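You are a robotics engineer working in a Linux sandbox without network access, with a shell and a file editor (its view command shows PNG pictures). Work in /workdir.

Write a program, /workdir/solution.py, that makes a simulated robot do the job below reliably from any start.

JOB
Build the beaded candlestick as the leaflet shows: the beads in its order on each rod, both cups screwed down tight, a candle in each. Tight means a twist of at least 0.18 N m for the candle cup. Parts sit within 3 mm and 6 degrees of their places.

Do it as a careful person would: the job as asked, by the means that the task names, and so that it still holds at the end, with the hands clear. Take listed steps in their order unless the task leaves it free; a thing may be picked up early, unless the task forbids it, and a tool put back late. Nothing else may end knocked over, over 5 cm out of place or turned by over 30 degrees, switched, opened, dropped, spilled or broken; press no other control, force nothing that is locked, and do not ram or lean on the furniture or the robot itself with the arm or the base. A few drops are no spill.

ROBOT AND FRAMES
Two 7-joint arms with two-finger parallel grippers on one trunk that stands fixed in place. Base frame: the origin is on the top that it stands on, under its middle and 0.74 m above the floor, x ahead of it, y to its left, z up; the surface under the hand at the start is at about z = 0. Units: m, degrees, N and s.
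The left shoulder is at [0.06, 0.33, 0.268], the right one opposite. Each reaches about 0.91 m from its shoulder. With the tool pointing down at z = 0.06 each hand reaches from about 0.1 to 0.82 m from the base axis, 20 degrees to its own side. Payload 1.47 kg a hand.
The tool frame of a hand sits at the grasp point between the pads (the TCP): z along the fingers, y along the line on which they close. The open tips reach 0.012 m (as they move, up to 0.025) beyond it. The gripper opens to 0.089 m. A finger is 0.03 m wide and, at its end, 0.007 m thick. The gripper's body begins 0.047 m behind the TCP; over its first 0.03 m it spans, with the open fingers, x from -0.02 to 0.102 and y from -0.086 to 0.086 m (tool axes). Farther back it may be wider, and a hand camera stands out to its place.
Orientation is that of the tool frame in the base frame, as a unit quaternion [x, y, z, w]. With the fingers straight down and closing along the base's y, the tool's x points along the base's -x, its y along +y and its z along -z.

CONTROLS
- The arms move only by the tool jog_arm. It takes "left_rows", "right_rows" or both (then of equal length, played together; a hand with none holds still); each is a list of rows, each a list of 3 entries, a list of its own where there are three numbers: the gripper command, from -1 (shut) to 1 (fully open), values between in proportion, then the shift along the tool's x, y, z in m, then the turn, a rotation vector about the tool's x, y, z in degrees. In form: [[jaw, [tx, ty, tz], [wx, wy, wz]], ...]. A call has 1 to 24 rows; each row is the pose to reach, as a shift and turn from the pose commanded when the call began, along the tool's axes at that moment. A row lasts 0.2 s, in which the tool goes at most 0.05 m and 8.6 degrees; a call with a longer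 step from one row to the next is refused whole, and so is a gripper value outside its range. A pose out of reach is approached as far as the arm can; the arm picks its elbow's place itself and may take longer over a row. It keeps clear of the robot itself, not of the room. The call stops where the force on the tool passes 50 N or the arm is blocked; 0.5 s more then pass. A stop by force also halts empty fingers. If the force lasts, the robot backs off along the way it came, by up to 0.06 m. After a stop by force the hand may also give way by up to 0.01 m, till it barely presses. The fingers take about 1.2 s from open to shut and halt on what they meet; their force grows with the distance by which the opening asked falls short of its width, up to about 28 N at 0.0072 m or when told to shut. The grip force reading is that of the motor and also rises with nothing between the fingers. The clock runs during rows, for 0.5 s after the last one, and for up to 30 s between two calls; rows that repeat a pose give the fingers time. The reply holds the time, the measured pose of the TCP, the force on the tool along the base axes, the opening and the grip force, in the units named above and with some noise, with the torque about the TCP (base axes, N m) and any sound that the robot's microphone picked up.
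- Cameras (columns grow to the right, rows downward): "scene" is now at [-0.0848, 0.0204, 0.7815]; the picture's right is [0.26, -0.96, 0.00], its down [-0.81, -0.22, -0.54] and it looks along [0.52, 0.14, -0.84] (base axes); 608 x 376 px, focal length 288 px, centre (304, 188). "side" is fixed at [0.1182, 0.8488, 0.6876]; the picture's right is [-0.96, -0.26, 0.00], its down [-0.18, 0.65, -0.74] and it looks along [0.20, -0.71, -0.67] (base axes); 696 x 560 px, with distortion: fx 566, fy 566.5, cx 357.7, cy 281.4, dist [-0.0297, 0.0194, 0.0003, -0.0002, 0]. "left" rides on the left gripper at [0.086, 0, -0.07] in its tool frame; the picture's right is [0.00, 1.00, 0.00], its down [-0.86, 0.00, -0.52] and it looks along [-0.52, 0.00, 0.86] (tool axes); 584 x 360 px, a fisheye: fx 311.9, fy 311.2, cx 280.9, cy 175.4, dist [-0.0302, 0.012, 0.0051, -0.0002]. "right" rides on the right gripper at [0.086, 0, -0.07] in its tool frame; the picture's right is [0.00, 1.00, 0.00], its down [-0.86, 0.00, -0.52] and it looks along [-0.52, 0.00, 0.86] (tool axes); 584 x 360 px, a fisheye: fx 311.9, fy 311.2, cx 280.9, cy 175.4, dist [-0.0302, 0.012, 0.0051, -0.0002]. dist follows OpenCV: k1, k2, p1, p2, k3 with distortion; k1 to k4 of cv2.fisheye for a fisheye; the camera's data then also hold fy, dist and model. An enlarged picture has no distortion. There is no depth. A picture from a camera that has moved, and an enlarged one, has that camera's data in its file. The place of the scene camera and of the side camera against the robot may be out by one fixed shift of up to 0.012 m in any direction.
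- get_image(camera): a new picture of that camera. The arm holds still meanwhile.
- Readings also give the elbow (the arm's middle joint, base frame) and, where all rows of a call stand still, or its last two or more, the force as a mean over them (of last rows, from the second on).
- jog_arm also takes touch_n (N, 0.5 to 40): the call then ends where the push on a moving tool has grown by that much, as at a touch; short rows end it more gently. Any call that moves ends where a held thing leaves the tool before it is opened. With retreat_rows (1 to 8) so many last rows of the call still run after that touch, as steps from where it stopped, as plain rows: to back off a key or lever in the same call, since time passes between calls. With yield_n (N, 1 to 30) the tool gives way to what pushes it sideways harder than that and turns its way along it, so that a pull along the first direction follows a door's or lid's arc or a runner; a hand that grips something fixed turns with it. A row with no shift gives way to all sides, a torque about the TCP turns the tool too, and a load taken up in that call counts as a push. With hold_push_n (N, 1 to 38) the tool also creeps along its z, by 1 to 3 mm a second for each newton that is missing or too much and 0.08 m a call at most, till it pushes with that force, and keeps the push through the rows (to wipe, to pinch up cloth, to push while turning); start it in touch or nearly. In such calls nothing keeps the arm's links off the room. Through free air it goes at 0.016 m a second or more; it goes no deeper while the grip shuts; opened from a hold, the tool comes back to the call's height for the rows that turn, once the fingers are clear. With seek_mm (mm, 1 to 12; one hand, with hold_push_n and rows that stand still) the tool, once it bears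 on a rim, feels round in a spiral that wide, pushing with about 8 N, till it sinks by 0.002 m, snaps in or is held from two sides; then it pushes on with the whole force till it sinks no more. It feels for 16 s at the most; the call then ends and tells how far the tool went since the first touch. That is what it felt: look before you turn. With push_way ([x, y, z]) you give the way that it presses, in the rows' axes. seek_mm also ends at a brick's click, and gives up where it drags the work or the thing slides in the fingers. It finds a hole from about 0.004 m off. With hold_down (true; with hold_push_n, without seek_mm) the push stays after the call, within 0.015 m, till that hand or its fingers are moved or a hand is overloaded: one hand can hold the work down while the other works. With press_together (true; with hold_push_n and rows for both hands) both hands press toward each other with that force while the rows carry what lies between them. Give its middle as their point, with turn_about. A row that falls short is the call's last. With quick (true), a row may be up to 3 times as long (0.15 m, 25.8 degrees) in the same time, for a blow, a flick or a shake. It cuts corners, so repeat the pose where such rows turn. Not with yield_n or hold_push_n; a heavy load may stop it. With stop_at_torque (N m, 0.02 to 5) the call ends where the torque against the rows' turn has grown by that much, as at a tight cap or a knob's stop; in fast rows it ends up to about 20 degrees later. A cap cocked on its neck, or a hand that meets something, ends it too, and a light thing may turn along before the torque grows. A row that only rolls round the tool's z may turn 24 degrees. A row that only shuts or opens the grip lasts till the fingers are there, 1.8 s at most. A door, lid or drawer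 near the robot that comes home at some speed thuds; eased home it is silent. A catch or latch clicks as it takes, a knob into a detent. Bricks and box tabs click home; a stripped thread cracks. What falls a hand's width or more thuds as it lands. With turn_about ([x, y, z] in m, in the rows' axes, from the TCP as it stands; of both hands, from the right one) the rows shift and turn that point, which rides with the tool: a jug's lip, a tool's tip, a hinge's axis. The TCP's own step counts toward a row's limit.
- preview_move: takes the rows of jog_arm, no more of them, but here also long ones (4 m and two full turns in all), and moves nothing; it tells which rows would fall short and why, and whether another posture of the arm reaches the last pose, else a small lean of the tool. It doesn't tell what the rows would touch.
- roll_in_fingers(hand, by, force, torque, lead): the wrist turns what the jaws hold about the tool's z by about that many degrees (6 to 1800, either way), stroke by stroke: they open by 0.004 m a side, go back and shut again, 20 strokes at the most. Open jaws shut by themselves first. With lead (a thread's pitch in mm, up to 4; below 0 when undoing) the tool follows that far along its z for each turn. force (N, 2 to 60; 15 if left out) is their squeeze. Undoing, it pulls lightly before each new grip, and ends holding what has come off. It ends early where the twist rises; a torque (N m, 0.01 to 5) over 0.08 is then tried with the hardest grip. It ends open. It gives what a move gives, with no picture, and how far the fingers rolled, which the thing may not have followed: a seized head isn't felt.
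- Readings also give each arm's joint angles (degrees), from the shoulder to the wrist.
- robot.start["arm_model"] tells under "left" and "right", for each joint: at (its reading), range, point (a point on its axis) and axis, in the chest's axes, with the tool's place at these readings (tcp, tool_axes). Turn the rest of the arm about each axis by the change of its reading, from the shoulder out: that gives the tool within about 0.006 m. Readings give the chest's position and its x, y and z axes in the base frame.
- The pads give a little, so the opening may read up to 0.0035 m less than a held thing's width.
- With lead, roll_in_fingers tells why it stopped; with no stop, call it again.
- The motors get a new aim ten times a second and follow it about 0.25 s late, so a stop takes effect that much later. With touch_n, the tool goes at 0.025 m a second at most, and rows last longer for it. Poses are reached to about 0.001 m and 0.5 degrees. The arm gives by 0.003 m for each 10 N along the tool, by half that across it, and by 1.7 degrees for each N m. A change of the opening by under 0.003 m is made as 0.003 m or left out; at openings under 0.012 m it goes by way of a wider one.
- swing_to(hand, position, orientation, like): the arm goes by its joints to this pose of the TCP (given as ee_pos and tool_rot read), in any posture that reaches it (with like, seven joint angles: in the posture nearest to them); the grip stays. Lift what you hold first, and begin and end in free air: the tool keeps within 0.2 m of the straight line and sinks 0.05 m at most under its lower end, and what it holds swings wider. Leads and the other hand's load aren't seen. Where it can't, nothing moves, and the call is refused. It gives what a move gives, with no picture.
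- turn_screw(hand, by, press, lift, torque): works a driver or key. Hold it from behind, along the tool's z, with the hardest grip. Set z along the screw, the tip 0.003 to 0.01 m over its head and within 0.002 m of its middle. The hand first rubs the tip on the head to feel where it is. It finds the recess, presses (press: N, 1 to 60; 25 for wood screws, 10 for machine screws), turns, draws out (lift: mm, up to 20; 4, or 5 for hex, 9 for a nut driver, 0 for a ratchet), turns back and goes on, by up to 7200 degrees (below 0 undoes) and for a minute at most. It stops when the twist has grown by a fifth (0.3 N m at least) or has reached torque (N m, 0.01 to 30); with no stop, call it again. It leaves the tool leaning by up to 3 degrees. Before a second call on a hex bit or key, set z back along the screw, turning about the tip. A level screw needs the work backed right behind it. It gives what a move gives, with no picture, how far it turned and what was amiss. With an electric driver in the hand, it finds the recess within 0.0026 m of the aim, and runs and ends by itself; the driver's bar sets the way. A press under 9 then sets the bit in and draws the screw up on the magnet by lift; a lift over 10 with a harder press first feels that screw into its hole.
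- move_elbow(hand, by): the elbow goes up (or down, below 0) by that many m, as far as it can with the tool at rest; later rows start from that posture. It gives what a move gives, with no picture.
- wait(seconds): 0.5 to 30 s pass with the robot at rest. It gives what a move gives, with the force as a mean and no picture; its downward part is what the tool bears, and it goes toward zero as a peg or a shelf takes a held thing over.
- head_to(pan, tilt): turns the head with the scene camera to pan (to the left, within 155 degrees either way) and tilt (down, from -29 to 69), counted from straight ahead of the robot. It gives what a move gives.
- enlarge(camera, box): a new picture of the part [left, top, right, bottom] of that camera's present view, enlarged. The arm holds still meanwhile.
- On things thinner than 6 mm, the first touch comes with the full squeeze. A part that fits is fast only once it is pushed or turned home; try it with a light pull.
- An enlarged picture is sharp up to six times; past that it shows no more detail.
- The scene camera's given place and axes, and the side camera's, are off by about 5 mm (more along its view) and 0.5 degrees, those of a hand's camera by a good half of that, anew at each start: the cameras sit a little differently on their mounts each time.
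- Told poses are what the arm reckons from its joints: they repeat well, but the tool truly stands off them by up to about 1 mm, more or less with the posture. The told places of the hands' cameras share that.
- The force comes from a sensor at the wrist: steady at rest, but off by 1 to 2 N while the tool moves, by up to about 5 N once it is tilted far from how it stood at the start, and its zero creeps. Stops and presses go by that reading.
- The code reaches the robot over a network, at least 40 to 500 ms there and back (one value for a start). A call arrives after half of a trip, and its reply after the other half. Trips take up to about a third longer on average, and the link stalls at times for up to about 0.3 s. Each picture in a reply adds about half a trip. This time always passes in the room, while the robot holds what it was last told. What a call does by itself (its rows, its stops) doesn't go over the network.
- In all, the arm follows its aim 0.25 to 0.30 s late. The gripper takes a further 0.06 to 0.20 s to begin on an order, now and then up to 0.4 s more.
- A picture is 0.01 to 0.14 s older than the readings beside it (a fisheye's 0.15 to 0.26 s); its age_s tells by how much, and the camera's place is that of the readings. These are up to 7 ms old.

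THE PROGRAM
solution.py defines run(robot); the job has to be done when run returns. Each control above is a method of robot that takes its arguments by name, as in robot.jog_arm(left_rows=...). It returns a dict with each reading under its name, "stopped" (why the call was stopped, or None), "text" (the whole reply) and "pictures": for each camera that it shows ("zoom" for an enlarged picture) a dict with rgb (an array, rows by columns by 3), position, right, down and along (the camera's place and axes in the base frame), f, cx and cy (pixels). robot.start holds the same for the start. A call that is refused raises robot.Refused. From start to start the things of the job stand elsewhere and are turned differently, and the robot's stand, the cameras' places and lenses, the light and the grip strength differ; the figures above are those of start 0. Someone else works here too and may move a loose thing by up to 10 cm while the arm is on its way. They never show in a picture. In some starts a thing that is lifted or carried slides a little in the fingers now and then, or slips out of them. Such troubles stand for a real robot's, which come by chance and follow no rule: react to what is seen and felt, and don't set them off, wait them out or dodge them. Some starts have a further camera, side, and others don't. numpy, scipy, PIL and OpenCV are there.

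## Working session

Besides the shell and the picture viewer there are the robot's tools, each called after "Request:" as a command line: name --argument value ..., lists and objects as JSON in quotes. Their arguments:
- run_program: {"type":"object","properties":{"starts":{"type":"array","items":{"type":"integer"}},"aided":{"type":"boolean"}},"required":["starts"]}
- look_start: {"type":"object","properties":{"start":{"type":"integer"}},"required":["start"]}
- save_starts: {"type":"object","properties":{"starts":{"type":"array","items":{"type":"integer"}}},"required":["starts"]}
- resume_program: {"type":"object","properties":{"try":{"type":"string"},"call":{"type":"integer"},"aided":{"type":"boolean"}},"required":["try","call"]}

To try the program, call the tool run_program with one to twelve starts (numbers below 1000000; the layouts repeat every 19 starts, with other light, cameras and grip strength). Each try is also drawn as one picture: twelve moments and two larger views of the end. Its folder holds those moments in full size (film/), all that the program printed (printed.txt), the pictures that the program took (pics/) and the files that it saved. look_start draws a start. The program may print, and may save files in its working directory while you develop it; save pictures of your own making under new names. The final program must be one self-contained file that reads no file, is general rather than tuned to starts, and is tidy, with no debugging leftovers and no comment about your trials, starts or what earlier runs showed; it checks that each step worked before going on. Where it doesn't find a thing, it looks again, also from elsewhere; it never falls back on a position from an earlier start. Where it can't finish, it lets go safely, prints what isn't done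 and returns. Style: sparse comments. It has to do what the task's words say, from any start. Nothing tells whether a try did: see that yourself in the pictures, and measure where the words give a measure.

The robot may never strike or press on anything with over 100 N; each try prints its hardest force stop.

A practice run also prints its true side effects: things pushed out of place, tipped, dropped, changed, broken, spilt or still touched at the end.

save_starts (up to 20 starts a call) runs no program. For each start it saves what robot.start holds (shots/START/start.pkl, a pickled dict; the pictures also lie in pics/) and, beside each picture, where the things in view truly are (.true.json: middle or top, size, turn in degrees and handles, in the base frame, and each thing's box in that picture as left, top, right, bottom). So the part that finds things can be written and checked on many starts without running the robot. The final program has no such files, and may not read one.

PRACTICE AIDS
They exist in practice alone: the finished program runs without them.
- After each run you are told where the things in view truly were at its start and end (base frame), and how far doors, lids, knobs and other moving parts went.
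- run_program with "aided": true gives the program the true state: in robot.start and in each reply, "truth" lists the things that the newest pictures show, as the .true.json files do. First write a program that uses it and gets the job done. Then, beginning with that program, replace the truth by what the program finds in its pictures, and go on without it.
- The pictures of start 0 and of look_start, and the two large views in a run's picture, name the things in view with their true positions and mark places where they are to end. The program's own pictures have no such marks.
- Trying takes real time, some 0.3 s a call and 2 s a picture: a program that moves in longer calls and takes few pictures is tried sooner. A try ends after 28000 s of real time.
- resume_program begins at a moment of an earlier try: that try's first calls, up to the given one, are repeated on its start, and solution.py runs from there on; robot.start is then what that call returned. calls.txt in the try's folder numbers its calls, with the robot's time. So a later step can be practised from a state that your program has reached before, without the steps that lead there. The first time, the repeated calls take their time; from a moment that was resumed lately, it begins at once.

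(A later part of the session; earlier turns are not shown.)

```bash
cd /workdir && cat src/00_head.py src/10_kin.py src/20_space.py
```

```text
import copy
import math
from collections import namedtuple
from contextlib import suppress
from functools import cache, reduce
from itertools import product

import cv2
import numpy as np
from scipy.spatial.transform import Rotation

# ---------------------------------------------------------------- arm geometry

SHOULDER = {"left": np.array([0.06, 0.33, 0.268]), "right": np.array([0.06, -0.33, 0.268])}
JOINT_SIGN = {"left": np.array([-1, 1, -1, 1, -1, 1, -1]), "right": np.ones(7)}
JOINT_LOW = np.radians([-175, -116, -175, -3, -175, -95, -175])
JOINT_HIGH = np.radians([175, 118, 175, 181, 175, 178, 175])
EASY_LOW = np.radians([-166, -66, -85, 25, -76, 18, -170])
EASY_HIGH = np.radians([166, 85, 85, 166, 76, 165, 170])
UPPER_ARM = np.array([0.0525, 0, 0.293])
FOREARM = np.array([-0.0775, 0, 0.3425])
WRIST = np.array([-0.076, 0, 0.247])
HALF_TURN = np.diag([-1.0, -1.0, 1.0])
UP = np.array([0.0, 0.0, 1.0])


def unit(v):
    v = np.asarray(v, float)
    return v / np.maximum(np.linalg.norm(v, axis=-1, keepdims=True), 1e-12)


def about(axis, angle):
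    c, s = np.cos(angle), np.sin(angle)
    i, j = (axis + 1) % 3, (axis + 2) % 3
    R = np.zeros(np.shape(angle) + (3, 3))
    R[..., axis, axis] = 1
    R[..., i, i], R[..., j, j], R[..., j, i], R[..., i, j] = c, c, s, -s
    return R


def frame_on(axis):
    """Axes whose z is the given one."""
    x = unit(np.cross(axis, (0.31, 0.95, 0.07)))
    return np.stack([x, np.cross(axis, x), axis], -1)


def tool_down(yaw, tilt=0.0):
    """Fingers down, the camera looking toward yaw; a tilt above zero lowers the camera."""
    return about(2, np.radians(yaw)) @ np.diag([-1.0, 1.0, -1.0]) @ about(1, -np.radians(tilt))


def link_frames(hand, q):
    """Origins and axes of links 1 to 6 and of the tool, for postures q (n by 7, radians)."""
    q = np.atleast_2d(q) * JOINT_SIGN[hand]
    R = [about(2, q[:, 0])]
    for k in range(1, 7):
        R.append(R[-1] @ about(1 if k % 2 else 2, q[:, k]))
    shoulder = np.broadcast_to(SHOULDER[hand], (len(q), 3))
    elbow = shoulder + R[2] @ UPPER_ARM
    wrist = elbow + R[3] @ FOREARM
    R[6] = R[6] @ HALF_TURN
    return [shoulder, shoulder, elbow, elbow, wrist, wrist, wrist + R[5] @ WRIST], R


def postures(hand, p, R, step=4.0):
    """The easy postures that reach a tool pose, sampled along the last joint."""
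    q7 = np.tile(np.radians(np.arange(-174, 174.1, step)), 2)
    side = np.repeat([1, -1], len(q7) // 2)
    R6 = R @ HALF_TURN @ about(2, -q7)
    d = p - R6 @ WRIST - SHOULDER[hand]
    a, b = np.linalg.norm(UPPER_ARM), np.linalg.norm(FOREARM)
    bend = ((d * d).sum(1) - a * a - b * b) / (2 * a * b)
    q4 = math.atan2(UPPER_ARM[0], UPPER_ARM[2]) - math.atan2(FOREARM[0], FOREARM[2]) + np.arccos(np.clip(bend, -1, 1))
    fold = about(1, q4)
    w = unit(UPPER_ARM + fold @ FOREARM)
    along = (fold[:, :, 2] * w).sum(1)
    e = fold[:, :, 2] - along[:, None] * w
    d, y6 = unit(d), R6[:, :, 1]
    y_along = (y6 * d).sum(1)
    e1 = y6 - y_along[:, None] * d
    c = -along * y_along / np.maximum(np.linalg.norm(e, axis=1) * np.linalg.norm(e1, axis=1), 1e-9)
    valid = (np.abs(bend) < 1) & (np.abs(c) < 1)
    c, e, e1 = np.clip(c, -1, 1), unit(e), unit(e1)
    f = c[:, None] * e1 + (side * np.sqrt(1 - c * c))[:, None] * np.cross(d, e1)
    R3 = np.stack([d, f, np.cross(d, f)], 2) @ np.stack([w, e, np.cross(w, e)], 1)
    M = (R3 @ fold).transpose(0, 2, 1) @ R6
    q5, q6 = np.arctan2(-M[:, 0, 1], M[:, 1, 1]), np.arctan2(-M[:, 2, 0], M[:, 2, 2])
    found = []
    for s in (1, -1):
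        q1 = np.arctan2(s * R3[:, 1, 2], s * R3[:, 0, 2])
        q3 = np.arctan2(s * R3[:, 2, 1], -s * R3[:, 2, 0])
        q2 = s * np.arccos(np.clip(R3[:, 2, 2], -1, 1))
        found.append(np.stack([q1, q2, q3, q4, q5, q6, q7], 1)[valid])
    q = np.concatenate(found) * JOINT_SIGN[hand]
    return q[((q > EASY_LOW) & (q < EASY_HIGH)).all(1)]


# ---------------------------------------------------------------- free space

# link, x, y, z, radius; the left arm mirrors y
LINK_BALLS = np.array([
    (0, 0, 0, -0.07, 0.05), (0, 0, 0, 0, 0.052),
    (1, 0, 0.075, 0, 0.05), (1, 0, 0.08, 0.06, 0.05), (1, 0, 0.07, 0.12, 0.052), (1, 0, 0, 0.14, 0.05),
    (2, -0.0525, 0, -0.10, 0.048), (2, -0.035, 0.015, -0.06, 0.048), (2, 0, 0.045, 0, 0.048), (2, 0, 0, 0, 0.046),
    (3, 0, -0.05, 0, 0.046), (3, -0.04, -0.06, 0.02, 0.046), (3, -0.0775, -0.04, 0.05, 0.048),
    (3, -0.0775, 0, 0.11, 0.046), (3, -0.0775, 0, 0.17, 0.046),
    (4, 0, 0, -0.13, 0.044), (4, 0, -0.04, -0.09, 0.04), (4, 0, -0.065, -0.045, 0.04), (4, 0, -0.06, 0, 0.043),
    (5, 0, 0, 0, 0.043), (5, -0.076, 0, -0.012, 0.046), (5, -0.076, 0, 0.045, 0.041), (5, -0.035, 0, 0.02, 0.04),
])
BALL_LINK = LINK_BALLS[:, 0].astype(int)
TRUNK_BALLS = np.array(
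    [(0.06, y, z, 0.051) for y in (0.33, -0.33) for z in np.arange(0.02, 0.19, 0.027)]
    + [(0.06 + 0.054 * math.cos(a), y + 0.054 * math.sin(a), 0.002, 0.011)
       for y in (0.33, -0.33) for a in np.arange(0, 6.28, 0.2)]
    + [(-0.02, 0.33, 0.04, 0.04), (-0.02, -0.33, 0.04, 0.04)]
    + [(0, 0, 0.01, 0.048), (0, 0, 0.045, 0.05), (0.02, 0, 0.1, 0.04), (-0.03, 0, 0.1, 0.04), (-0.09, 0, 0.1, 0.04)]
    + [(-0.02 - 0.16 * (z - 0.1), 0, z, 0.035) for z in np.arange(0.14, 0.75, 0.04)]
    + [(-0.1, 0, 0.8, 0.09)])
CORNERS = np.array([(x, y, z) for x in (-1, 1) for y in (-1, 1) for z in (-1, 1)], float)
FULL_OPEN = 0.089
PAD_HALF = 0.016


def tip_reach(width):
    """How far the finger tips stand beyond the TCP at an opening."""
    return math.sqrt(0.055 ** 2 - ((width - 0.018) / 2) ** 2) - 0.0299


def hand_boxes(width, shut_to=None):
    """Middles and half sizes of boxes round the hand; the first two are the pads, swept down to shut_to."""
    inner = width if shut_to is None else shut_to
    tip, back, w = max(tip_reach(width), tip_reach(inner)), tip_reach(width), width / 2
    finger = [
        (-PAD_HALF, PAD_HALF, inner / 2, w + 0.007, back - 0.042, tip),
        (-0.0095, 0.0095, inner / 2 + 0.007, w + 0.0145, back - 0.052, tip - 0.008),
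        (-0.014, 0.014, min(inner / 2 + 0.002, 0.014), w + 0.016, -0.05, tip - 0.041),
        (-0.008, 0.008, inner / 2 + 0.012, w + 0.032, back - 0.075, tip - 0.051),
        (-0.008, 0.008, 0.045, min(w + 0.051, 0.087), back - 0.1, tip - 0.062),
    ]
    boxes = [(x0, x1, s * y0, s * y1, z0, z1) for x0, x1, y0, y1, z0, z1 in finger for s in (1, -1)] + [
        (-0.026, 0.026, -0.051, 0.051, -0.08, -0.047), (-0.036, 0.036, -0.05, 0.05, -0.18, -0.08),
        (-0.054, -0.026, -0.016, 0.016, -0.114, -0.077), (0.073, 0.107, -0.021, 0.021, -0.094, -0.058),
        (0.03, 0.08, -0.008, 0.008, -0.12, -0.078),
    ]
    boxes = np.array(boxes).reshape(-1, 3, 2)
    return boxes.mean(2), np.abs(boxes[..., 1] - boxes[..., 0]) / 2


# The robot's own guard halts a move by where the fully open hand would be, with a margin.
OPEN_HAND = hand_boxes(FULL_OPEN)
GUARDED_POSTS = np.array([(x + r * math.cos(a), y + r * math.sin(a), z, 0.023)
                          for x, r, heights in ((0.071, 0.052, (0.046, 0.062, 0.078)), (0.065, 0.047, (0.1, 0.125, 0.15, 0.175)))
                          for y, z, a in product((0.33, -0.33), heights, np.arange(-2.1, 2.11, 0.3))])
FEET = np.array([(0.06, 0.33, 0), (0.06, -0.33, 0), (-0.03, 0, 0)])


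def as_balls(points, radius):
    return np.column_stack([points, np.full(len(points), radius)])


def box_corners(boxes):
    return (boxes[0][:, None] + CORNERS * boxes[1][:, None]).reshape(-1, 3)


def box_distance(coordinates, middle, half):
    """Signed distance to a box; the coordinates run along the first axis."""
    d = [np.abs(c - m) - h for c, m, h in zip(coordinates, middle, half)]
    return np.sqrt(sum(np.maximum(v, 0) ** 2 for v in d)) + np.minimum(reduce(np.maximum, d), 0)


def boxes_to_balls(p, R, boxes, balls):
    """Least gap between the hand's boxes at n poses and balls (m by 4, or n by m by 4)."""
    gap = np.full(len(p), 1.0)
    if balls.shape[-2]:
        local = np.ascontiguousarray(np.moveaxis((balls[..., :3] - p[:, None]) @ R, -1, 0), np.float32)
        distance = reduce(np.minimum, (box_distance(local, *box) for box in zip(*np.float32(boxes))))
        gap = (distance - balls[..., 3]).min(1)
    return gap


def ball_gaps(a, b):
    """Least gap between two sets of balls, for each of n postures."""
    if not b.shape[-2]:
        return np.full(len(a), 1.0)
    d = np.sqrt(sum((a[:, :, None, k] - b[..., None, :, k]) ** 2 for k in range(3)))
    return (d - a[:, :, None, 3] - b[..., None, :, 3]).min((1, 2))


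def arm_balls(hand, origins, axes):
    centres = LINK_BALLS[:, 1:4] * (1, 1 if hand == "right" else -1, 1)
    at = np.stack([origins[k] + axes[k] @ c for k, c in zip(BALL_LINK, centres)], 1)
    return np.concatenate([at, np.broadcast_to(LINK_BALLS[:, 4:], at.shape[:2] + (1,))], 2)


def whole_arm_balls(hand, q, width):
    origins, axes = link_frames(hand, q)
    local = [(0, 0, z, 0.052) for z in (-0.08, -0.12, -0.16)] + [(0.09, 0, -0.076, 0.03), (0.055, 0, -0.1, 0.02)]
    for s in (1, -1):
        local += [(0, s * (width / 2 + 0.005), z, 0.022) for z in (0.008, -0.02)] + [(0, s * 0.058, -0.06, 0.032)]
    local = np.array(local)
    hand_balls = np.column_stack([origins[6][0] + local[:, :3] @ axes[6][0].T, local[:, 3]])
    return np.vstack([arm_balls(hand, origins, axes)[0], hand_balls])


class Slab:
    """A flat box on the table: a parts board or the candlestick's base plate."""

    def __init__(self, middle, yaw, half, top):
        self.middle, self.yaw, self.half, self.top = np.array(middle, float), yaw, np.array(half, float), top

    def local(self, points):
        return (points[..., :2] - self.middle) @ about(2, self.yaw)[:2, :2]

    def world(self, xy, z):
        xy = self.middle + np.asarray(xy) @ about(2, self.yaw)[:2, :2].T
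        return np.concatenate([xy, np.full(xy.shape[:-1] + (1,), z)], -1)

    def outside(self, points):
        return box_distance(np.moveaxis(self.local(points), -1, 0), (0, 0), self.half)

    def gap(self, points, wider=0.0):
        a, b = self.outside(points) - wider, points[..., 2] - self.top
        return np.hypot(np.maximum(a, 0), np.maximum(b, 0)) + np.minimum(np.maximum(a, b), 0)

    def rim(self, spacing):
        """Points along the top's edges, and the edges' directions."""
        corners = self.world(self.half * [(1, 1), (-1, 1), (-1, -1), (1, -1)], self.top)
        points, ways = [], []
        for a, b in zip(corners, np.roll(corners, -1, 0)):
            t = np.linspace(0, 1, int(np.linalg.norm(b - a) / spacing) + 1, endpoint=False)[:, None]
            points.append(a + t * (b - a))
            ways.append(unit(b - a) + 0 * t)
        return np.vstack(points), np.vstack(ways)


class Room:
    """The walls, the shelf over the back of the table and the leaflet's stand, placed by its front edge's middle."""

    SHELF_DEPTH, SHELF_Z = 0.265, 0.645
    LEAFLET_HALF, LEAFLET_RISE = 0.209, np.array([0.152, 0, 0.268])

    def __init__(self, side_wall, back_wall, leaflet, leaflet_yaw=0.0):
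        self.side_wall, self.back_wall = side_wall, back_wall
        self.leaflet, self.leaflet_yaw = np.array(leaflet), leaflet_yaw

    def leaflet_gap(self, points):
        x, y, z = np.moveaxis((points - self.leaflet) @ about(2, self.leaflet_yaw), -1, 0)
        back, _, up = unit(self.LEAFLET_RISE)
        return np.maximum(np.maximum(z * back - x * up, z - self.LEAFLET_RISE[2]), np.abs(y) - self.LEAFLET_HALF)

    def gap(self, points):
        x, y, z = np.moveaxis(points, -1, 0)
        shelf = np.maximum(self.back_wall - self.SHELF_DEPTH - x, self.SHELF_Z - z)
        brackets = np.maximum(self.back_wall - 0.04 - x, 0.45 - z)
        far_end = np.maximum(self.side_wall + 1.25 - y, z - 0.12)
        return np.minimum.reduce([y - self.side_wall, self.back_wall - x, shelf, brackets, far_end,
                                  self.leaflet_gap(points)])


class Space:
    """What one arm has to keep clear of."""

    def __init__(self, hand, room, slabs, things, other_arm):
        self.hand, self.room, self.slabs, self.things = hand, room, slabs, things
        self.robot = np.vstack([TRUNK_BALLS, other_arm])
        self.solid = np.vstack([things, self.robot + (0, 0, 0, 0.006)])
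        self.guarded = np.vstack([GUARDED_POSTS, other_arm + (0, 0, 0, 0.012)])
        own = np.hypot(*(self.robot[:, :2] - SHOULDER[hand][:2]).T) < 0.09
        self.foreign = self.robot[~(own & (self.robot[:, 2] < 0.2))]
        tall = things[things[:, 2] + things[:, 3] > 0.05]
        self.tall = tall[np.unique(np.round(tall[:, :3] / 0.012), axis=0, return_index=True)[1]]

    def ground_gap(self, points):
        return np.min([points[..., 2]] + [slab.gap(points, 0.0015) for slab in self.slabs], 0)

    def hand_gap(self, p, R, boxes, sink=0.0):
        """Gap between the hand at n poses and everything but its own arm; the ground counts as lower by sink."""
        corners = p[:, None] + box_corners(boxes) @ np.swapaxes(R, -1, -2)
        gap = np.minimum(self.ground_gap(corners) + sink, self.room.gap(corners) - 0.005).min(1)
        low, high, R = corners.min(1), corners.max(1), np.broadcast_to(R, (len(p), 3, 3))
        pairs = (boxes, self.solid, 0), (OPEN_HAND, self.guarded, 0.007)
        for start, (shape, balls, spare) in product(range(0, len(p), 24), pairs):
            part, reach = slice(start, start + 24), balls[:, 3:] + 0.03
            near = ((balls[:, :3] + reach > low[part].min(0)) & (balls[:, :3] - reach < high[part].max(0))).all(1)
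            apart = boxes_to_balls(p[part], R[part], shape, balls[near])
            gap[part] = np.minimum(gap[part], apart + spare * np.sign(apart))
        return np.minimum(gap, 0.03)

    def arm_gap(self, q, boxes):
        """Gap between the links at n postures and everything, the arm's own hand included."""
        origins, axes = link_frames(self.hand, q)
        balls = arm_balls(self.hand, origins, axes)
        moving, far = balls[:, BALL_LINK >= 1], balls[:, BALL_LINK >= 3]
        gap = (np.minimum(self.room.gap(moving[..., :3]), moving[..., 2] - 0.04) - moving[..., 3]).min(1) - 0.01
        return np.minimum.reduce([
            gap, ball_gaps(moving, self.foreign) - 0.01, ball_gaps(far, self.robot), ball_gaps(far, self.tall) - 0.015,
            ball_gaps(balls[:, BALL_LINK >= 4], balls[:, BALL_LINK <= 1]),
            boxes_to_balls(origins[6], axes[6], boxes, balls[:, BALL_LINK <= 3]),
            boxes_to_balls(origins[6], axes[6], OPEN_HAND, balls[:, BALL_LINK <= 3]) - 0.01])

    def path_gap(self, q, boxes):
        origins, axes = link_frames(self.hand, q)
        return np.minimum(self.arm_gap(q, boxes) + 0.008, self.hand_gap(origins[6], axes[6], boxes))


def jacobian(hand, q):
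    origins, axes = link_frames(hand, q)
    spin = np.stack([axes[k][:, :, 1 if k % 2 else 2] for k in range(7)], 1) * JOINT_SIGN[hand][:, None]
    lever = origins[6][:, None] - np.stack(origins, 1)
    return np.concatenate([np.cross(spin, lever), 0.3 * spin], 2).transpose(0, 2, 1), origins[6], axes[6]


def follow_line(space, q, p, R, boxes):
    """The posture in which a straight move of the tool to p, R ends, and the share of the way that the arm has clear."""
    _, (p0,), (R0,) = jacobian(space.hand, q)
    turn = Rotation.from_matrix(R @ R0.T).as_rotvec()
    steps = int(max(np.linalg.norm(p - p0) / 0.015, np.linalg.norm(turn) / 0.1)) + 1
    path = [q]
    for t in np.arange(1, steps + 1) / steps:
        aim = Rotation.from_rotvec(turn * t).as_matrix() @ R0
        for _ in range(2):
            (J,), (at,), (axes,) = jacobian(space.hand, q)
            error = np.r_[p0 + t * (p - p0) - at, 0.3 * Rotation.from_matrix(aim @ axes.T).as_rotvec()]
            q = q + J.T @ np.linalg.solve(J @ J.T + 1e-5 * np.eye(6), error)
        if np.abs(error).max() > 0.003 or (q < JOINT_LOW + 0.07).any() or (q > JOINT_HIGH - 0.07).any():
            break
        path.append(q)
    gap = space.arm_gap(np.array(path), boxes)
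    last = np.cumprod(gap > min(0.003, gap[0] - 0.001)).sum() - 1
    return path[last], last / steps


def ranked_postures(space, p, R, boxes, near):
    """Clear postures for a tool pose with their costs, the best first."""
    q = postures(space.hand, p, R, 6.0)
    q = q[link_frames(space.hand, q)[0][2][:, 2] > 0.3]
    if not len(q):
        return q, np.zeros(0)
    slack = np.minimum(q - EASY_LOW, EASY_HIGH - q)
    agility = np.linalg.svd(jacobian(space.hand, q)[0], compute_uv=False)[:, -1]
    cost = (np.abs(q - near) @ (0.15, 0.15, 0.15, 0.1, 0.12, 0.1, 0.05) + 0.15 * np.abs(q[:, [2, 4]]).sum(1)
            + 2 * np.maximum(0.25 - slack, 0).sum(1) + 20 * np.maximum(0.07 - agility, 0))
    order = np.argsort(cost)[:60]
    order = order[agility[order] > 0.025]
    q, cost = q[order], cost[order]
    if not len(q):
        return q, cost
    gap = space.arm_gap(q, boxes)
    cost = cost + 30 * np.maximum(0.03 - gap, 0)
    order = [i for i in np.argsort(cost) if gap[i] > 0.004]
    return q[order], cost[order]


def joint_route(space, start, goal, boxes, rng):
    """Postures from start to goal that are joined by clear straight lines of the joints, or None."""
    ends = space.path_gap(np.array([start, goal]), boxes)

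    def clear(a, b):
        q = np.linspace(a, b, int(np.abs(b - a).max() / 0.06) + 2)
        need = np.minimum.reduce([np.full(len(q), 0.022)] + [
            gap - 0.002 + 0.03 * np.abs(q - end).max(1) for gap, end in zip(ends, (start, goal))])
        return all((space.path_gap(q[i::4], boxes) >= need[i::4]).all() for i in range(min(4, len(q))))

    if clear(start, goal):
        return [start, goal]
    trees = [[(start, None)], [(goal, None)]]
    for attempt in range(500):
        grow, other = trees[attempt % 2], trees[1 - attempt % 2]
        spread = min(0.25 + attempt / 120, 1.3)
        aim = np.clip(start + rng.random() * (goal - start) + rng.normal(0, spread, 7), EASY_LOW, EASY_HIGH)
        parent = min(grow, key=lambda node: np.linalg.norm(node[0] - aim))
        aim = parent[0] + (aim - parent[0]) * min(1, 1.0 / np.abs(aim - parent[0]).max())
        if link_frames(space.hand, aim)[0][6][0, 2] > 0.55 or not clear(parent[0], aim):
            continue
        grow.append((aim, parent))
        link = min(other, key=lambda node: np.linalg.norm(node[0] - aim))
        if clear(aim, link[0]):
            route = []
            for node in (grow[-1], link) if attempt % 2 == 0 else (link, grow[-1]):
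                route.reverse()
                while node:
                    route.append(node[0])
                    node = node[1]
            short = [0]
            while short[-1] < len(route) - 1:
                i = short[-1]
                short.append(next(j for j in range(len(route) - 1, i, -1) if j == i + 1 or clear(route[i], route[j])))
            return [route[i] for i in short]
    return None
```

```bash
cd /workdir && cat src/50_rig.py src/55_world.py src/60_plan.py
```

```text
# ---------------------------------------------------------------- moving and looking

HANDS = ("left", "right")
FELL_SHORT = "the arm fell short"


class Trouble(Exception):
    """A step didn't work; the caller looks again and tries another way."""


def other(hand):
    return HANDS[hand == "left"]


class Rig:
    """The robot, with the poses and openings that it was last told."""

    def __init__(self, robot):
        self.robot, self.state = robot, robot.start
        self.aim = {hand: self.pose(hand) for hand in HANDS}
        self.opening = {hand: self.width(hand) for hand in HANDS}
        self.offset = {camera: np.zeros(6) for camera in HANDS + ("scene",)}
        self.grey, self.rng = {}, np.random.default_rng(0)

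    def call(self, name, **arguments):
        try:
            reply = getattr(self.robot, name)(**arguments)
        except self.robot.Refused as refusal:
            raise Trouble(f"{name} was refused: {refusal}") from None
        if "left_ee_pos" in reply:
            self.state = reply
        return reply

    def pose(self, hand):
        return np.array(self.state[hand + "_ee_pos"]), Rotation.from_quat(self.state[hand + "_tool_rot"]).as_matrix()

    def joints(self, hand):
        return np.radians(self.state[hand + "_joint angles"])

    def width(self, hand):
        return self.state[hand + "_gripper_width"]

    def force(self, hand):
        return np.array(self.state[hand + "_contact_force"])

    def twist(self, hand):
        return self.state[hand + "_wrist_torque"][2]

    def balls(self, hand):
        return whole_arm_balls(hand, self.joints(hand), self.width(hand))

    def jaw(self, hand):
        return float(np.clip(2 * self.opening[hand] / FULL_OPEN - 1, -1, 1))

    def grip(self, hand, opening):
        self.opening[hand] = min(opening, FULL_OPEN)
        self.call("jog_arm", **{hand + "_rows": [[self.jaw(hand), [0, 0, 0], [0, 0, 0]]] * 2})
        return self.width(hand)

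    def line(self, hand, p, R=None, speed=0.15, **options):
        """A straight move of the tool; returns why it was stopped, or None."""
        R = self.aim[hand][1] if R is None else R
        while True:
            p0, R0 = self.aim[hand]
            shift, turn = R0.T @ (p - p0), Rotation.from_matrix(R0.T @ R).as_rotvec(degrees=True)
            count = int(max(np.linalg.norm(shift) / (0.2 * speed), np.linalg.norm(turn) / 7.5)) + 1
            shares = [min(i / count, 1) for i in range(1, min(count + 1, 24) + 1)]
            rows = [[self.jaw(hand), (shift * s).tolist(), (turn * s).tolist()] for s in shares]
            reply = self.call("jog_arm", **{hand + "_rows": rows}, **options)
            share = shares[-1]
            self.aim[hand] = p0 + share * (p - p0), R0 @ Rotation.from_rotvec(turn * share, degrees=True).as_matrix()
            missed = np.linalg.norm(self.pose(hand)[0] - self.aim[hand][0]) > 0.005
            if reply["stopped"] or missed:
                self.aim[hand] = self.pose(hand)
                return reply["stopped"] or FELL_SHORT
            if share == 1:
                return None

    def swing(self, space, goal, boxes):
        hand = space.hand
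        route = joint_route(space, self.joints(hand), goal, boxes, self.rng)
        if route is None:
            raise Trouble("no clear way for the arm")
        legs = list(zip(route, route[1:]))
        while legs:
            a, b = legs.pop(0)
            origins, axes = link_frames(hand, np.linspace(a, b, 9))
            tcp, R, halves = origins[6], axes[6][-1], [(a, (a + b) / 2), ((a + b) / 2, b)]
            if (np.linalg.norm(tcp - np.linspace(tcp[0], tcp[-1], 9), axis=1).max() > 0.08
                    or tcp[:, 2].min() < tcp[[0, -1], 2].min() - 0.02):
                legs[:0] = halves
                continue
            try:
                stop = self.call("swing_to", hand=hand, position=tcp[-1].tolist(), like=np.degrees(b).tolist(),
                                 orientation=Rotation.from_matrix(R).as_quat().tolist())["stopped"]
                self.aim[hand] = tcp[-1], R
            except Trouble:
                if np.abs(b - a).max() > 0.3:
                    legs[:0] = halves
                    continue
                stop = self.line(hand, tcp[-1], R)
            elbows = link_frames(hand, np.array([b, self.joints(hand)]))[0][2]
            if stop or np.linalg.norm(elbows[0] - elbows[1]) > 0.04 or abs(self.joints(hand)[5] - b[5]) > 0.3:
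                self.aim[hand] = self.pose(hand)
                raise Trouble(f"the swing went astray: {stop}")

    def enlarge(self, camera, box):
        reply = self.call("enlarge", camera=camera, box=[int(round(edge)) for edge in box])
        view = View(reply["pictures"]["zoom"], self.offset[camera])
        view.camera, view.grey = camera, self.grey.get(camera, view.grey)
        view.hide_balls(TRUNK_BALLS - (0, 0, 0, 0.003))
        for hand in HANDS:
            view.hide_balls(self.balls(hand)[:(BALL_LINK <= 4).sum() if hand == camera else None])
        if camera in HANDS:
            view.width = self.width(camera)
            view.hide_hand(view.width)
        return view

    def look(self, hand, points):
        """An enlarged picture that takes in the points."""
        p, R = self.pose(hand)
        pixels = fisheye_pixel((points - p) @ R)
        half = max(np.ptp(pixels, axis=0).max() / 2 + 12, 48)
        middle = np.clip((pixels.min(0) + pixels.max(0)) / 2, 12, np.subtract(FISHEYE_SIZE, 12))
        return self.enlarge(hand, np.r_[np.maximum(middle - half, 0), np.minimum(middle + half, FISHEYE_SIZE)])


def fisheye_pixel(local):
    """Where points of the tool's frame show in the hand's camera."""
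    c = (local - MOUNT_AT) @ MOUNT_AXES.T
    angle = np.arctan2(np.hypot(c[..., :1], c[..., 1:2]), c[..., 2:])
    return (281, 175) + 312 * angle * (1 - 0.025 * angle ** 2) * unit(c[..., :2])


# ---------------------------------------------------------------- what stands on the table

TALL, SHORT = 0, 1
ROD_NAMES = ("tall", "short")
LEAFLET_ORDER = ((SPACER, ROUND, DISC, BARREL, DISC, ROUND, SMALL, SPACER, DISH, CUP),
                 (SPACER, BARREL, DISC, SMALL, ROUND, SPACER, DISH, CUP))
TIP_HEIGHTS, FIRST_SEAT, CUP_ENTRY, THREAD_DEGREES = (0.172, 0.136), 0.017, 0.002, 2100
PEGS = list(product((-0.06, 0, 0.06), (-0.1, -0.043, 0.014))) + [(0.008, 0.088), (-0.058, 0.088)]
RING = (0.066, 0.088)


class Stand:
    """The base plate with its two rods and what is on them."""

    def __init__(self):
        self.stacks, self.tips = ([], []), []
        self.turned, self.tight = [0, 0], [False, False]

    def stand_on(self, plate, way):
        self.tips = [plate.world((way * x, 0), z) for x, z in zip((0.05, -0.05), TIP_HEIGHTS)]

    @property
    def plate(self):
        along = self.tips[TALL] - self.tips[SHORT]
        return Slab(np.mean(self.tips, 0)[:2], math.atan2(along[1], along[0]), PLATE_HALF, PLATE_TOP)

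    def seats(self, rod):
        """The height of each part's bottom, and of the next one's."""
        seats = [FIRST_SEAT]
        for kind in self.stacks[rod]:
            if kind is CUP and not self.tight[rod]:
                seats[-1] = np.interp(self.turned[rod], (0, THREAD_DEGREES), (TIP_HEIGHTS[rod] - CUP_ENTRY, seats[-1]))
            seats.append(seats[-1] + {DISH: 0.005, CUP: 0.015}.get(kind, kind.height))
        return seats

    def parts(self, rod):
        return [Part(kind, np.r_[self.tips[rod][:2], seat - kind.bottom], UP)
                for kind, seat in zip(self.stacks[rod], self.seats(rod))]

    def mouth(self, rod):
        """Where the next part's bottom enters: the rod's tip or the cup's rim."""
        if CUP in self.stacks[rod]:
            return self.parts(rod)[self.stacks[rod].index(CUP)].at + CUP.top * UP
        return self.tips[rod]

    def landmark(self, rod):
        """The shape by which the mouth is found, and its place."""
        if CUP in self.stacks[rod]:
            return CUP, self.mouth(rod) - CUP.top * UP
        bare = TIP_HEIGHTS[rod] - self.seats(rod)[-1]
        return next(end for end in ROD_ENDS if -end.bottom < bare), self.tips[rod]

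    def balls(self, rod):
        tip = self.tips[rod]
        shaft = np.linspace(tip - 0.003 * UP, tip * (1, 1, 0), 50)
        collar = tip * (1, 1, 0) + circles((0.011, FIRST_SEAT), 16)[0]
        return np.vstack([as_balls(shaft, 0.003), as_balls(collar, 0)] + [part.balls for part in self.parts(rod)])

    @property
    def top(self):
        return max([TIP_HEIGHTS[TALL]] + [part.at[2] + part.kind.top for rod in (TALL, SHORT) for part in self.parts(rod)[-1:]])

    def support(self, views):
        """How well the pictures show the rods' ends and the uppermost parts where they are thought to be."""
        shifts, total = grid(0.004, 0.001), 0.0
        for rod in (TALL, SHORT):
            for shape, at in [self.landmark(rod)] + [(part.kind, part.at) for part in self.parts(rod)[-1:]]:
                total += pose_scores(shape, views, at + shifts, UP + 0 * shifts, 0.0006)[1].max()
        return total


class World:
    def __init__(self, room):
        self.room, self.stand, self.boards, self.parts, self.surveys = room, Stand(), [], [], 0
        self.vacant = []

    @property
    def slabs(self):
        return self.boards + ([self.stand.plate] if self.stand.tips else [])

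    def things(self, but=None):
        """Balls round everything on the table."""
        balls = [part.balls for part in self.parts if part is not but]
        balls += [as_balls(slab.rim(0.005)[0] - 0.003 * UP, 0) for slab in self.slabs]
        for board, side in zip(self.boards, (-1, 1)):
            balls.append(as_balls(board.world(np.multiply(PEGS, (1, side)), board.top + 0.004), 0.0025))
            ring = circles([(0.017, 0.016), (0.012, 0.016), (0.017, 0.008)], 22)[0]
            balls.append(as_balls(board.world(np.multiply(RING, (1, side)), board.top) + ring, 0.0005))
        balls += [self.stand.balls(rod) for rod in range(len(self.stand.tips))]
        return np.vstack(balls + [np.zeros((0, 4))])

    def headroom(self):
        """Large balls over wherever the rods may be, to keep the swings above them."""
        middle = self.stand.plate.middle if self.stand.tips else (0.3, 0.13)
        return as_balls(grid(0.1, 0.05) + np.r_[middle, self.stand.top - 0.055], 0.055)

    def read(self, views, held):
        """Finds the boards, the base and the loose parts."""
        self.boards = sorted(slab_guesses(views, BOARD_HALF, BOARD_TOP, [], 2), key=lambda board: board.middle[1])
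        options = []
        for plate, way in product(slab_guesses(views, PLATE_HALF, PLATE_TOP, self.boards, 2), (1, -1)):
            self.stand.stand_on(plate, way)
            options.append((self.stand.support(views) + 2 * plate.score, self.stand.tips))
        self.stand.tips = max(options, key=lambda option: option[0])[1]
        free = self.room.gap(TABLE) > 0.005
        for foot in ((0, 0, 0), *SHOULDER.values()):
            free &= np.linalg.norm((TABLE - foot)[..., :2], axis=-1) > 0.066
        for rod, tip in enumerate(self.stand.tips):
            free &= np.linalg.norm((TABLE - tip)[..., :2], axis=-1) > 0.018
            for view, part in product(views, self.stand.parts(rod)):
                view.hide(part.at + 1.1 * part.kind.hull)
        used = self.stand.stacks[TALL] + self.stand.stacks[SHORT] + held
        wanted = {kind: kind.count - used.count(kind) for kind in KINDS}
        before, self.parts = self.parts, find_parts(views, self.slabs, free, wanted, self.vacant)
        for part, old in product(self.parts, before):
            if np.linalg.norm(part.at - old.at) < 0.01:
                part.failed = old.failed


# ---------------------------------------------------------------- choosing grasps

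LEANS = np.arange(-90, 51, 10)
SIGHT_LEAN = -46
GRIP_HEIGHTS = {DISH: (0.004,), CUP: (0.007,), CANDLE: (0.018, 0.006, -0.006, -0.018)}
PAD_OFFSETS = (-0.0122, -0.011, -0.008, -0.004, 0, 0.004, 0.008, 0.011, 0.0122)
PAD_DEPTHS = (0.016, 0.012, 0.009, 0.007, 0.0055, 0.0045, 0.0036)
FINGER_PLAY = 0.004

Grasp = namedtuple("Grasp", "cost part p R lift hold widths style")
Style = namedtuple("Style", "rough rise slant play least")
Approach = namedtuple("Approach", "cost hand q high low R")


class Hold:
    """A part between the fingers, in the tool's frame; play is how far its axis may have been misjudged (degrees)."""

    def __init__(self, kind, at, axis, play=3.0):
        self.kind, self.at, self.axis, self.play = kind, at, axis, play
        self.taken, self.failures = (at, axis), 0

    @property
    def key(self):
        return tuple(np.round(np.r_[self.at * 10, self.axis], 2))

    @property
    def bottom(self):
        return self.at + self.kind.bottom * self.axis

    @property
    def hull(self):
        return self.at + self.kind.hull @ frame_on(self.axis).T

    @property
    def balls(self):
        reach = max(self.kind.height / 2 - 0.6 * self.kind.radius, 0)
        return as_balls(self.at + np.linspace(-reach, reach, 6)[:, None] * self.axis, 1.08 * self.kind.radius)

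    @property
    def boxes(self):
        skin = self.at + self.kind.skin @ frame_on(self.axis).T
        slices = np.array_split(skin[skin[:, 0].argsort()], 4)
        low, high = np.array([piece.min(0) for piece in slices]), np.array([piece.max(0) for piece in slices])
        middles, halves = hand_boxes(2 * self.kind.radius)
        return np.vstack([middles, (low + high) / 2]), np.vstack([halves, (high - low) / 2 + 0.001])

    @property
    def releasing(self):
        return hand_boxes(2 * (self.kind.radius + FINGER_PLAY), 2 * self.kind.radius)


def turn_between(a, b):
    """The least rotation that takes one direction to another."""
    normal = np.cross(a, b)
    return Rotation.from_rotvec(unit(normal) * math.atan2(np.linalg.norm(normal), a @ b)).as_matrix()


def angle_between(a, b):
    return np.degrees(np.arccos(np.clip((a * b).sum(-1), -1, 1)))


def away_from_robot(at, slant):
    """The way up from a place; near one of the robot's feet it leans outward."""
    outward = (at - FEET) * (1, 1, 0)
    return UP + slant * np.interp(np.linalg.norm(outward, axis=1), (0.13, 0.21), (1, 0)) @ unit(outward)


def grip_widths(kind, axis):
    """The least and the most that a part may measure between the fingers, for its axis in the tool's frame."""
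    if abs(axis[1]) < 0.15:
        return 2 * kind.radius, 2 * kind.radius
    if abs(axis[1]) > 0.98:
        return kind.height, kind.height + 0.003
    return min(kind.height, 2 * kind.radius), 2 * kind.size


def grasp_options(part, space, style):
    """Grasps that stay above the ground, with what they cost before clearance counts. They close across the part's axis
    and come from its top; rough ones only serve to move it, and need do neither."""
    kind, away, options = part.kind, away_from_robot(part.at, style.slant), []
    frames = [(part.axis, False)] + [(-part.axis, False)] * (kind.is_bead or style.rough)
    if style.rough and (kind.is_bead or kind is CUP) and abs(part.axis[2]) < 0.99:
        frames.append((UP, True))
    for (up, any_way), lean in product(frames, LEANS):
        spots = np.array(list(product((0,) if any_way else GRIP_HEIGHTS.get(kind, (0,)), PAD_OFFSETS, PAD_DEPTHS)))
        margin = np.minimum(0.0147 - np.abs(spots[:, 1]), spots[:, 2] - 0.001)
        spot_cost = 1.6 * (np.maximum(0.009 - margin, 0) / 0.0055) ** 2 + 4 * np.abs(spots[:, 1]) - 10 * spots[:, 2]
        spot_cost += 60 * np.maximum(-0.006 - spots[:, 0], 0) + 0.8 * abs(math.sin(math.radians(lean - SIGHT_LEAN)))
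        side = unit(np.cross(UP if not any_way else part.axis, up) + (1e-6, 0, 0))
        R = np.stack([side, np.cross(up, side), up], 1) @ about(2, np.radians(np.arange(0, 360, 15))) @ tool_down(0, lean)
        for R in R[(R[:, 2, 2] < -0.3) & (np.abs(R[:, 2, 1]) < 0.55)]:
            axis = (up if kind.is_bead and not any_way else part.axis) @ R
            widths = grip_widths(kind, axis)
            corners = pad_corners(widths, style.play)
            middles = np.column_stack([spots[:, 1], 0 * margin, tip_reach(widths[0]) - spots[:, 2]]) - spots[:, :1] * axis
            p, lowest = part.at - middles @ R.T, corners[np.argsort(corners @ R[2])[:24]] @ R.T
            clear = (space.ground_gap(p[:, None] + lowest).min(1) > 0.0002).reshape(-1, len(PAD_DEPTHS))
            cost = spot_cost + 1.5 * abs(R[2, 1]) + abs(math.sin(2 * math.asin(0.99 * axis[1]))) + 0.4 * any_way
            lift = away - R[:, 1] * (away @ R[:, 1])
            for i in (len(PAD_DEPTHS) * np.arange(len(clear)) + clear.argmax(1))[clear.any(1)]:
                options.append(Grasp(cost[i], part, p[i], R, lift / max(lift[2], 0.4), Hold(kind, middles[i], axis), widths, style))
    return options


@cache
def closing_boxes(widths, play):
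    return hand_boxes(widths[1] + 2 * play, widths[0])


@cache
def pad_corners(widths, play):
    return box_corners(closing_boxes(widths, play))


def with_clearance(grasps, space):
    """Those of one part's grasps that the hand can come down to, with a cost for tight ones."""
    kept = []
    for widths in {grasp.widths for grasp in grasps}:
        group = [grasp for grasp in grasps if grasp.widths == widths]
        part, style = group[0].part, group[0].style
        boxes, gap = closing_boxes(widths, style.play), np.full(len(group), 1.0)
        p, R, lift = (np.array(column) for column in zip(*(grasp[2:5] for grasp in group)))
        for rise in (0, 0.008, 0.02, 0.04, 0.06):
            rows = np.flatnonzero(gap > style.least)
            if len(rows):
                at = p[rows] + rise * lift[rows]
                own = boxes_to_balls(at, R[rows], (boxes[0][4:], boxes[1][4:]), part.balls)
                gap[rows] = np.minimum.reduce([gap[rows], space.hand_gap(at, R[rows], boxes, 0.01), np.where(own > 0, 1, -1)])
        kept += [grasp._replace(cost=grasp.cost + 1.2 * (max(0.006 - g, 0) / 0.006) ** 2)
                 for grasp, g in zip(group, gap) if g > style.least]
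    return kept


def approach(space, low, R, shift, boxes, near):
    """A posture at a shift from a tool pose from which the arm comes straight to it, or None."""
    high, tried = low + shift, []
    for q, cost in zip(*ranked_postures(space, high, R, boxes, near)):
        if len(tried) < 6 and all(np.abs(q - before).max() > 0.25 for before in tried):
            tried.append(q)
            end, share = follow_line(space, q, low, R, boxes)
            if share == 1:
                return Approach(cost + 20 * max(0.02 - space.arm_gap(end[None], boxes)[0], 0), space.hand, q, high, low, R)
    return None


class Placer:
    """Finds how a hand lowers a held part onto one rod."""

    def __init__(self, stand, rod, spaces, near, margin=0.0005):
        self.stand, self.rod, self.spaces, self.near, self.margin = stand, rod, spaces, near, margin
        self.mouth, self.seat = stand.mouth(rod), stand.seats(rod)[-1]
        self.own, self.hover = stand.balls(rod), stand.top + 0.025
        self.postures, self.depths, self.plans = {}, {}, {}

    def tcp(self, hold, R, z):
        """Where the tool is with the part's bottom over the mouth at heights z."""
        return self.mouth * (1, 1, 0) + np.multiply.outer(z, UP) - R @ hold.bottom

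    def heights(self, kind):
        """The heights of the part's bottom from where it may first be let go down to where it is home."""
        if kind is CUP:
            return np.array([self.mouth[2] - CUP_ENTRY - 0.002])
        first = max(self.mouth[2] - (0.014 if kind is CANDLE else 0.025), self.seat + 0.005)
        return np.linspace(first, self.seat + 0.001, int((first - self.seat) / 0.004) + 2)

    def fall_cost(self, kind, z):
        fall = z - self.heights(kind)[-1]
        return 5 * fall + 25 * max(fall - 0.06, 0)

    def least(self, kind, z):
        """The gap to keep; only the way in, which can't be spared, may be tighter."""
        return np.where(z < self.heights(kind)[0] - 1e-6, 0.002, self.margin)

    def deepest(self, hold):
        """How low the part gets before the hand meets this rod or its beads, or None."""
        if hold.key not in self.depths:
            R, z = frame_on(hold.axis).T, self.heights(hold.kind)
            clear = np.cumprod(boxes_to_balls(self.tcp(hold, R, z), R, hold.releasing, self.own) > self.least(hold.kind, z))
            self.depths[hold.key] = z[clear.sum() - 1] if clear[0] else None
        return self.depths[hold.key]

    def ranked(self, hand, hold):
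        if (hand, hold.key[3:]) not in self.postures:
            found = []
            for R in about(2, np.radians(np.arange(0, 360, 20))) @ frame_on(hold.axis).T:
                q, cost = ranked_postures(self.spaces[hand], self.tcp(hold, R, self.hover), R, hold.boxes, self.near[hand])
                found += [(c, posture, R) for c, posture in zip(cost[:1], q)]
            self.postures[hand, hold.key[3:]] = sorted(found, key=lambda option: option[0])
        return self.postures[hand, hold.key[3:]]

    def lowest(self, hand, hold, q, R, start):
        """How low the part gets from a posture that holds it at a height over the mouth; None if not low enough."""
        space, deepest = self.spaces[hand], self.deepest(hold)
        if deepest is None:
            return None
        z = np.linspace(start, deepest, int((start - deepest) / 0.012) + 2)
        p = self.tcp(hold, R, z)
        need = np.minimum(0.007, boxes_to_balls(p, R, hold.releasing, self.own) - 1e-5)
        last = max(np.cumprod(space.hand_gap(p, R, hold.releasing, 0.005) > need).sum() - 1, 0)
        lowest = start + (z[last] - start) * follow_line(space, q, p[last], R, hold.boxes)[1]
        return lowest if lowest < self.heights(hold.kind)[0] + 1e-6 else None

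    def plan(self, hand, hold):
        """The best approach, or None; its low end is where the part is let go."""
        if (hand, hold.key) not in self.plans:
            best, deepest = None, self.deepest(hold)
            for cost, q, R in self.ranked(hand, hold) if deepest else ():
                if best and 0.4 * cost + self.fall_cost(hold.kind, deepest) > best.cost - 0.05:
                    break
                lowest = self.lowest(hand, hold, q, R, self.hover)
                if lowest and (not best or 0.4 * cost + self.fall_cost(hold.kind, lowest) < best.cost):
                    best = Approach(0.4 * cost + self.fall_cost(hold.kind, lowest), hand, q,
                                    self.tcp(hold, R, self.hover), self.tcp(hold, R, lowest), R)
            self.plans[hand, hold.key] = best
        return self.plans[hand, hold.key]


def choose_grasp(parts, spaces_without, placer, near, style):
    """The best grasp on any of the parts and the approach to it, or None."""
    spaces = {part: spaces_without(part) for part in parts}
    options = [grasp._replace(cost=grasp.cost + part.reluctance(grasp.R))
               for part in parts for grasp in grasp_options(part, spaces[part][None], style)]
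    options.sort(key=lambda grasp: grasp.cost)
    best, best_cost, reaches = None, np.inf, {}
    for start in range(0, len(options), 200):
        if options[start].cost + 0.9 > best_cost:
            break
        chunk = []
        for part in parts:
            own = [grasp for grasp in options[start:start + 200] if grasp.part is part]
            chunk += with_clearance(own, spaces[part][None])
        if placer:
            chunk = [grasp for grasp in chunk if placer.deepest(grasp.hold)]
        fall = [placer.fall_cost(grasp.hold.kind, placer.deepest(grasp.hold)) if placer else 0 for grasp in chunk]
        for extra, grasp in sorted(zip(fall, chunk), key=lambda pair: pair[0] + pair[1].cost):
            if grasp.cost + extra + 0.7 > best_cost:
                break
            for hand in HANDS:
                key, space = (hand, grasp.part, grasp.R.tobytes()), spaces[grasp.part][hand]
                if key not in reaches:
                    boxes, shift = closing_boxes(grasp.widths, style.play), style.rise * grasp.lift
                    free = space.hand_gap(np.linspace(grasp.p, grasp.p + shift, 12), grasp.R, boxes, 0.01).min() > style.least
                    reaches[key] = free and approach(space, grasp.p, grasp.R, shift, boxes, near[hand])
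                down = reaches[key]
                if not down or grasp.cost + extra + 0.4 * down.cost + 0.2 > best_cost:
                    continue
                onto = placer.plan(hand, grasp.hold) if placer else down._replace(cost=0)
                if onto and grasp.cost + 0.4 * down.cost + onto.cost < best_cost:
                    best, best_cost = (grasp, down), grasp.cost + 0.4 * down.cost + onto.cost
    return best


def visible_share(p, R, boxes, balls, targets):
    """For the tool at n places, the share of the target points that its camera sees past the hand and the balls."""
    local = (targets - p[:, None]) @ R
    rays = MOUNT_AT + (local - MOUNT_AT)[:, :, None] * np.linspace(0.15, 0.95, 28)[:, None]
    gap = reduce(np.minimum, (box_distance(np.moveaxis(rays, -1, 0), *box) for box in list(zip(*boxes))[:11]))
    for ball in balls:
        gap = np.minimum(gap, np.linalg.norm(rays - ball[:3], axis=-1) - ball[3])
    pixel = fisheye_pixel(local)
    return ((gap.min(-1) > 0.002) & (np.abs(pixel - (292, 180)) < (200, 160)).all(-1)).mean(1)
```

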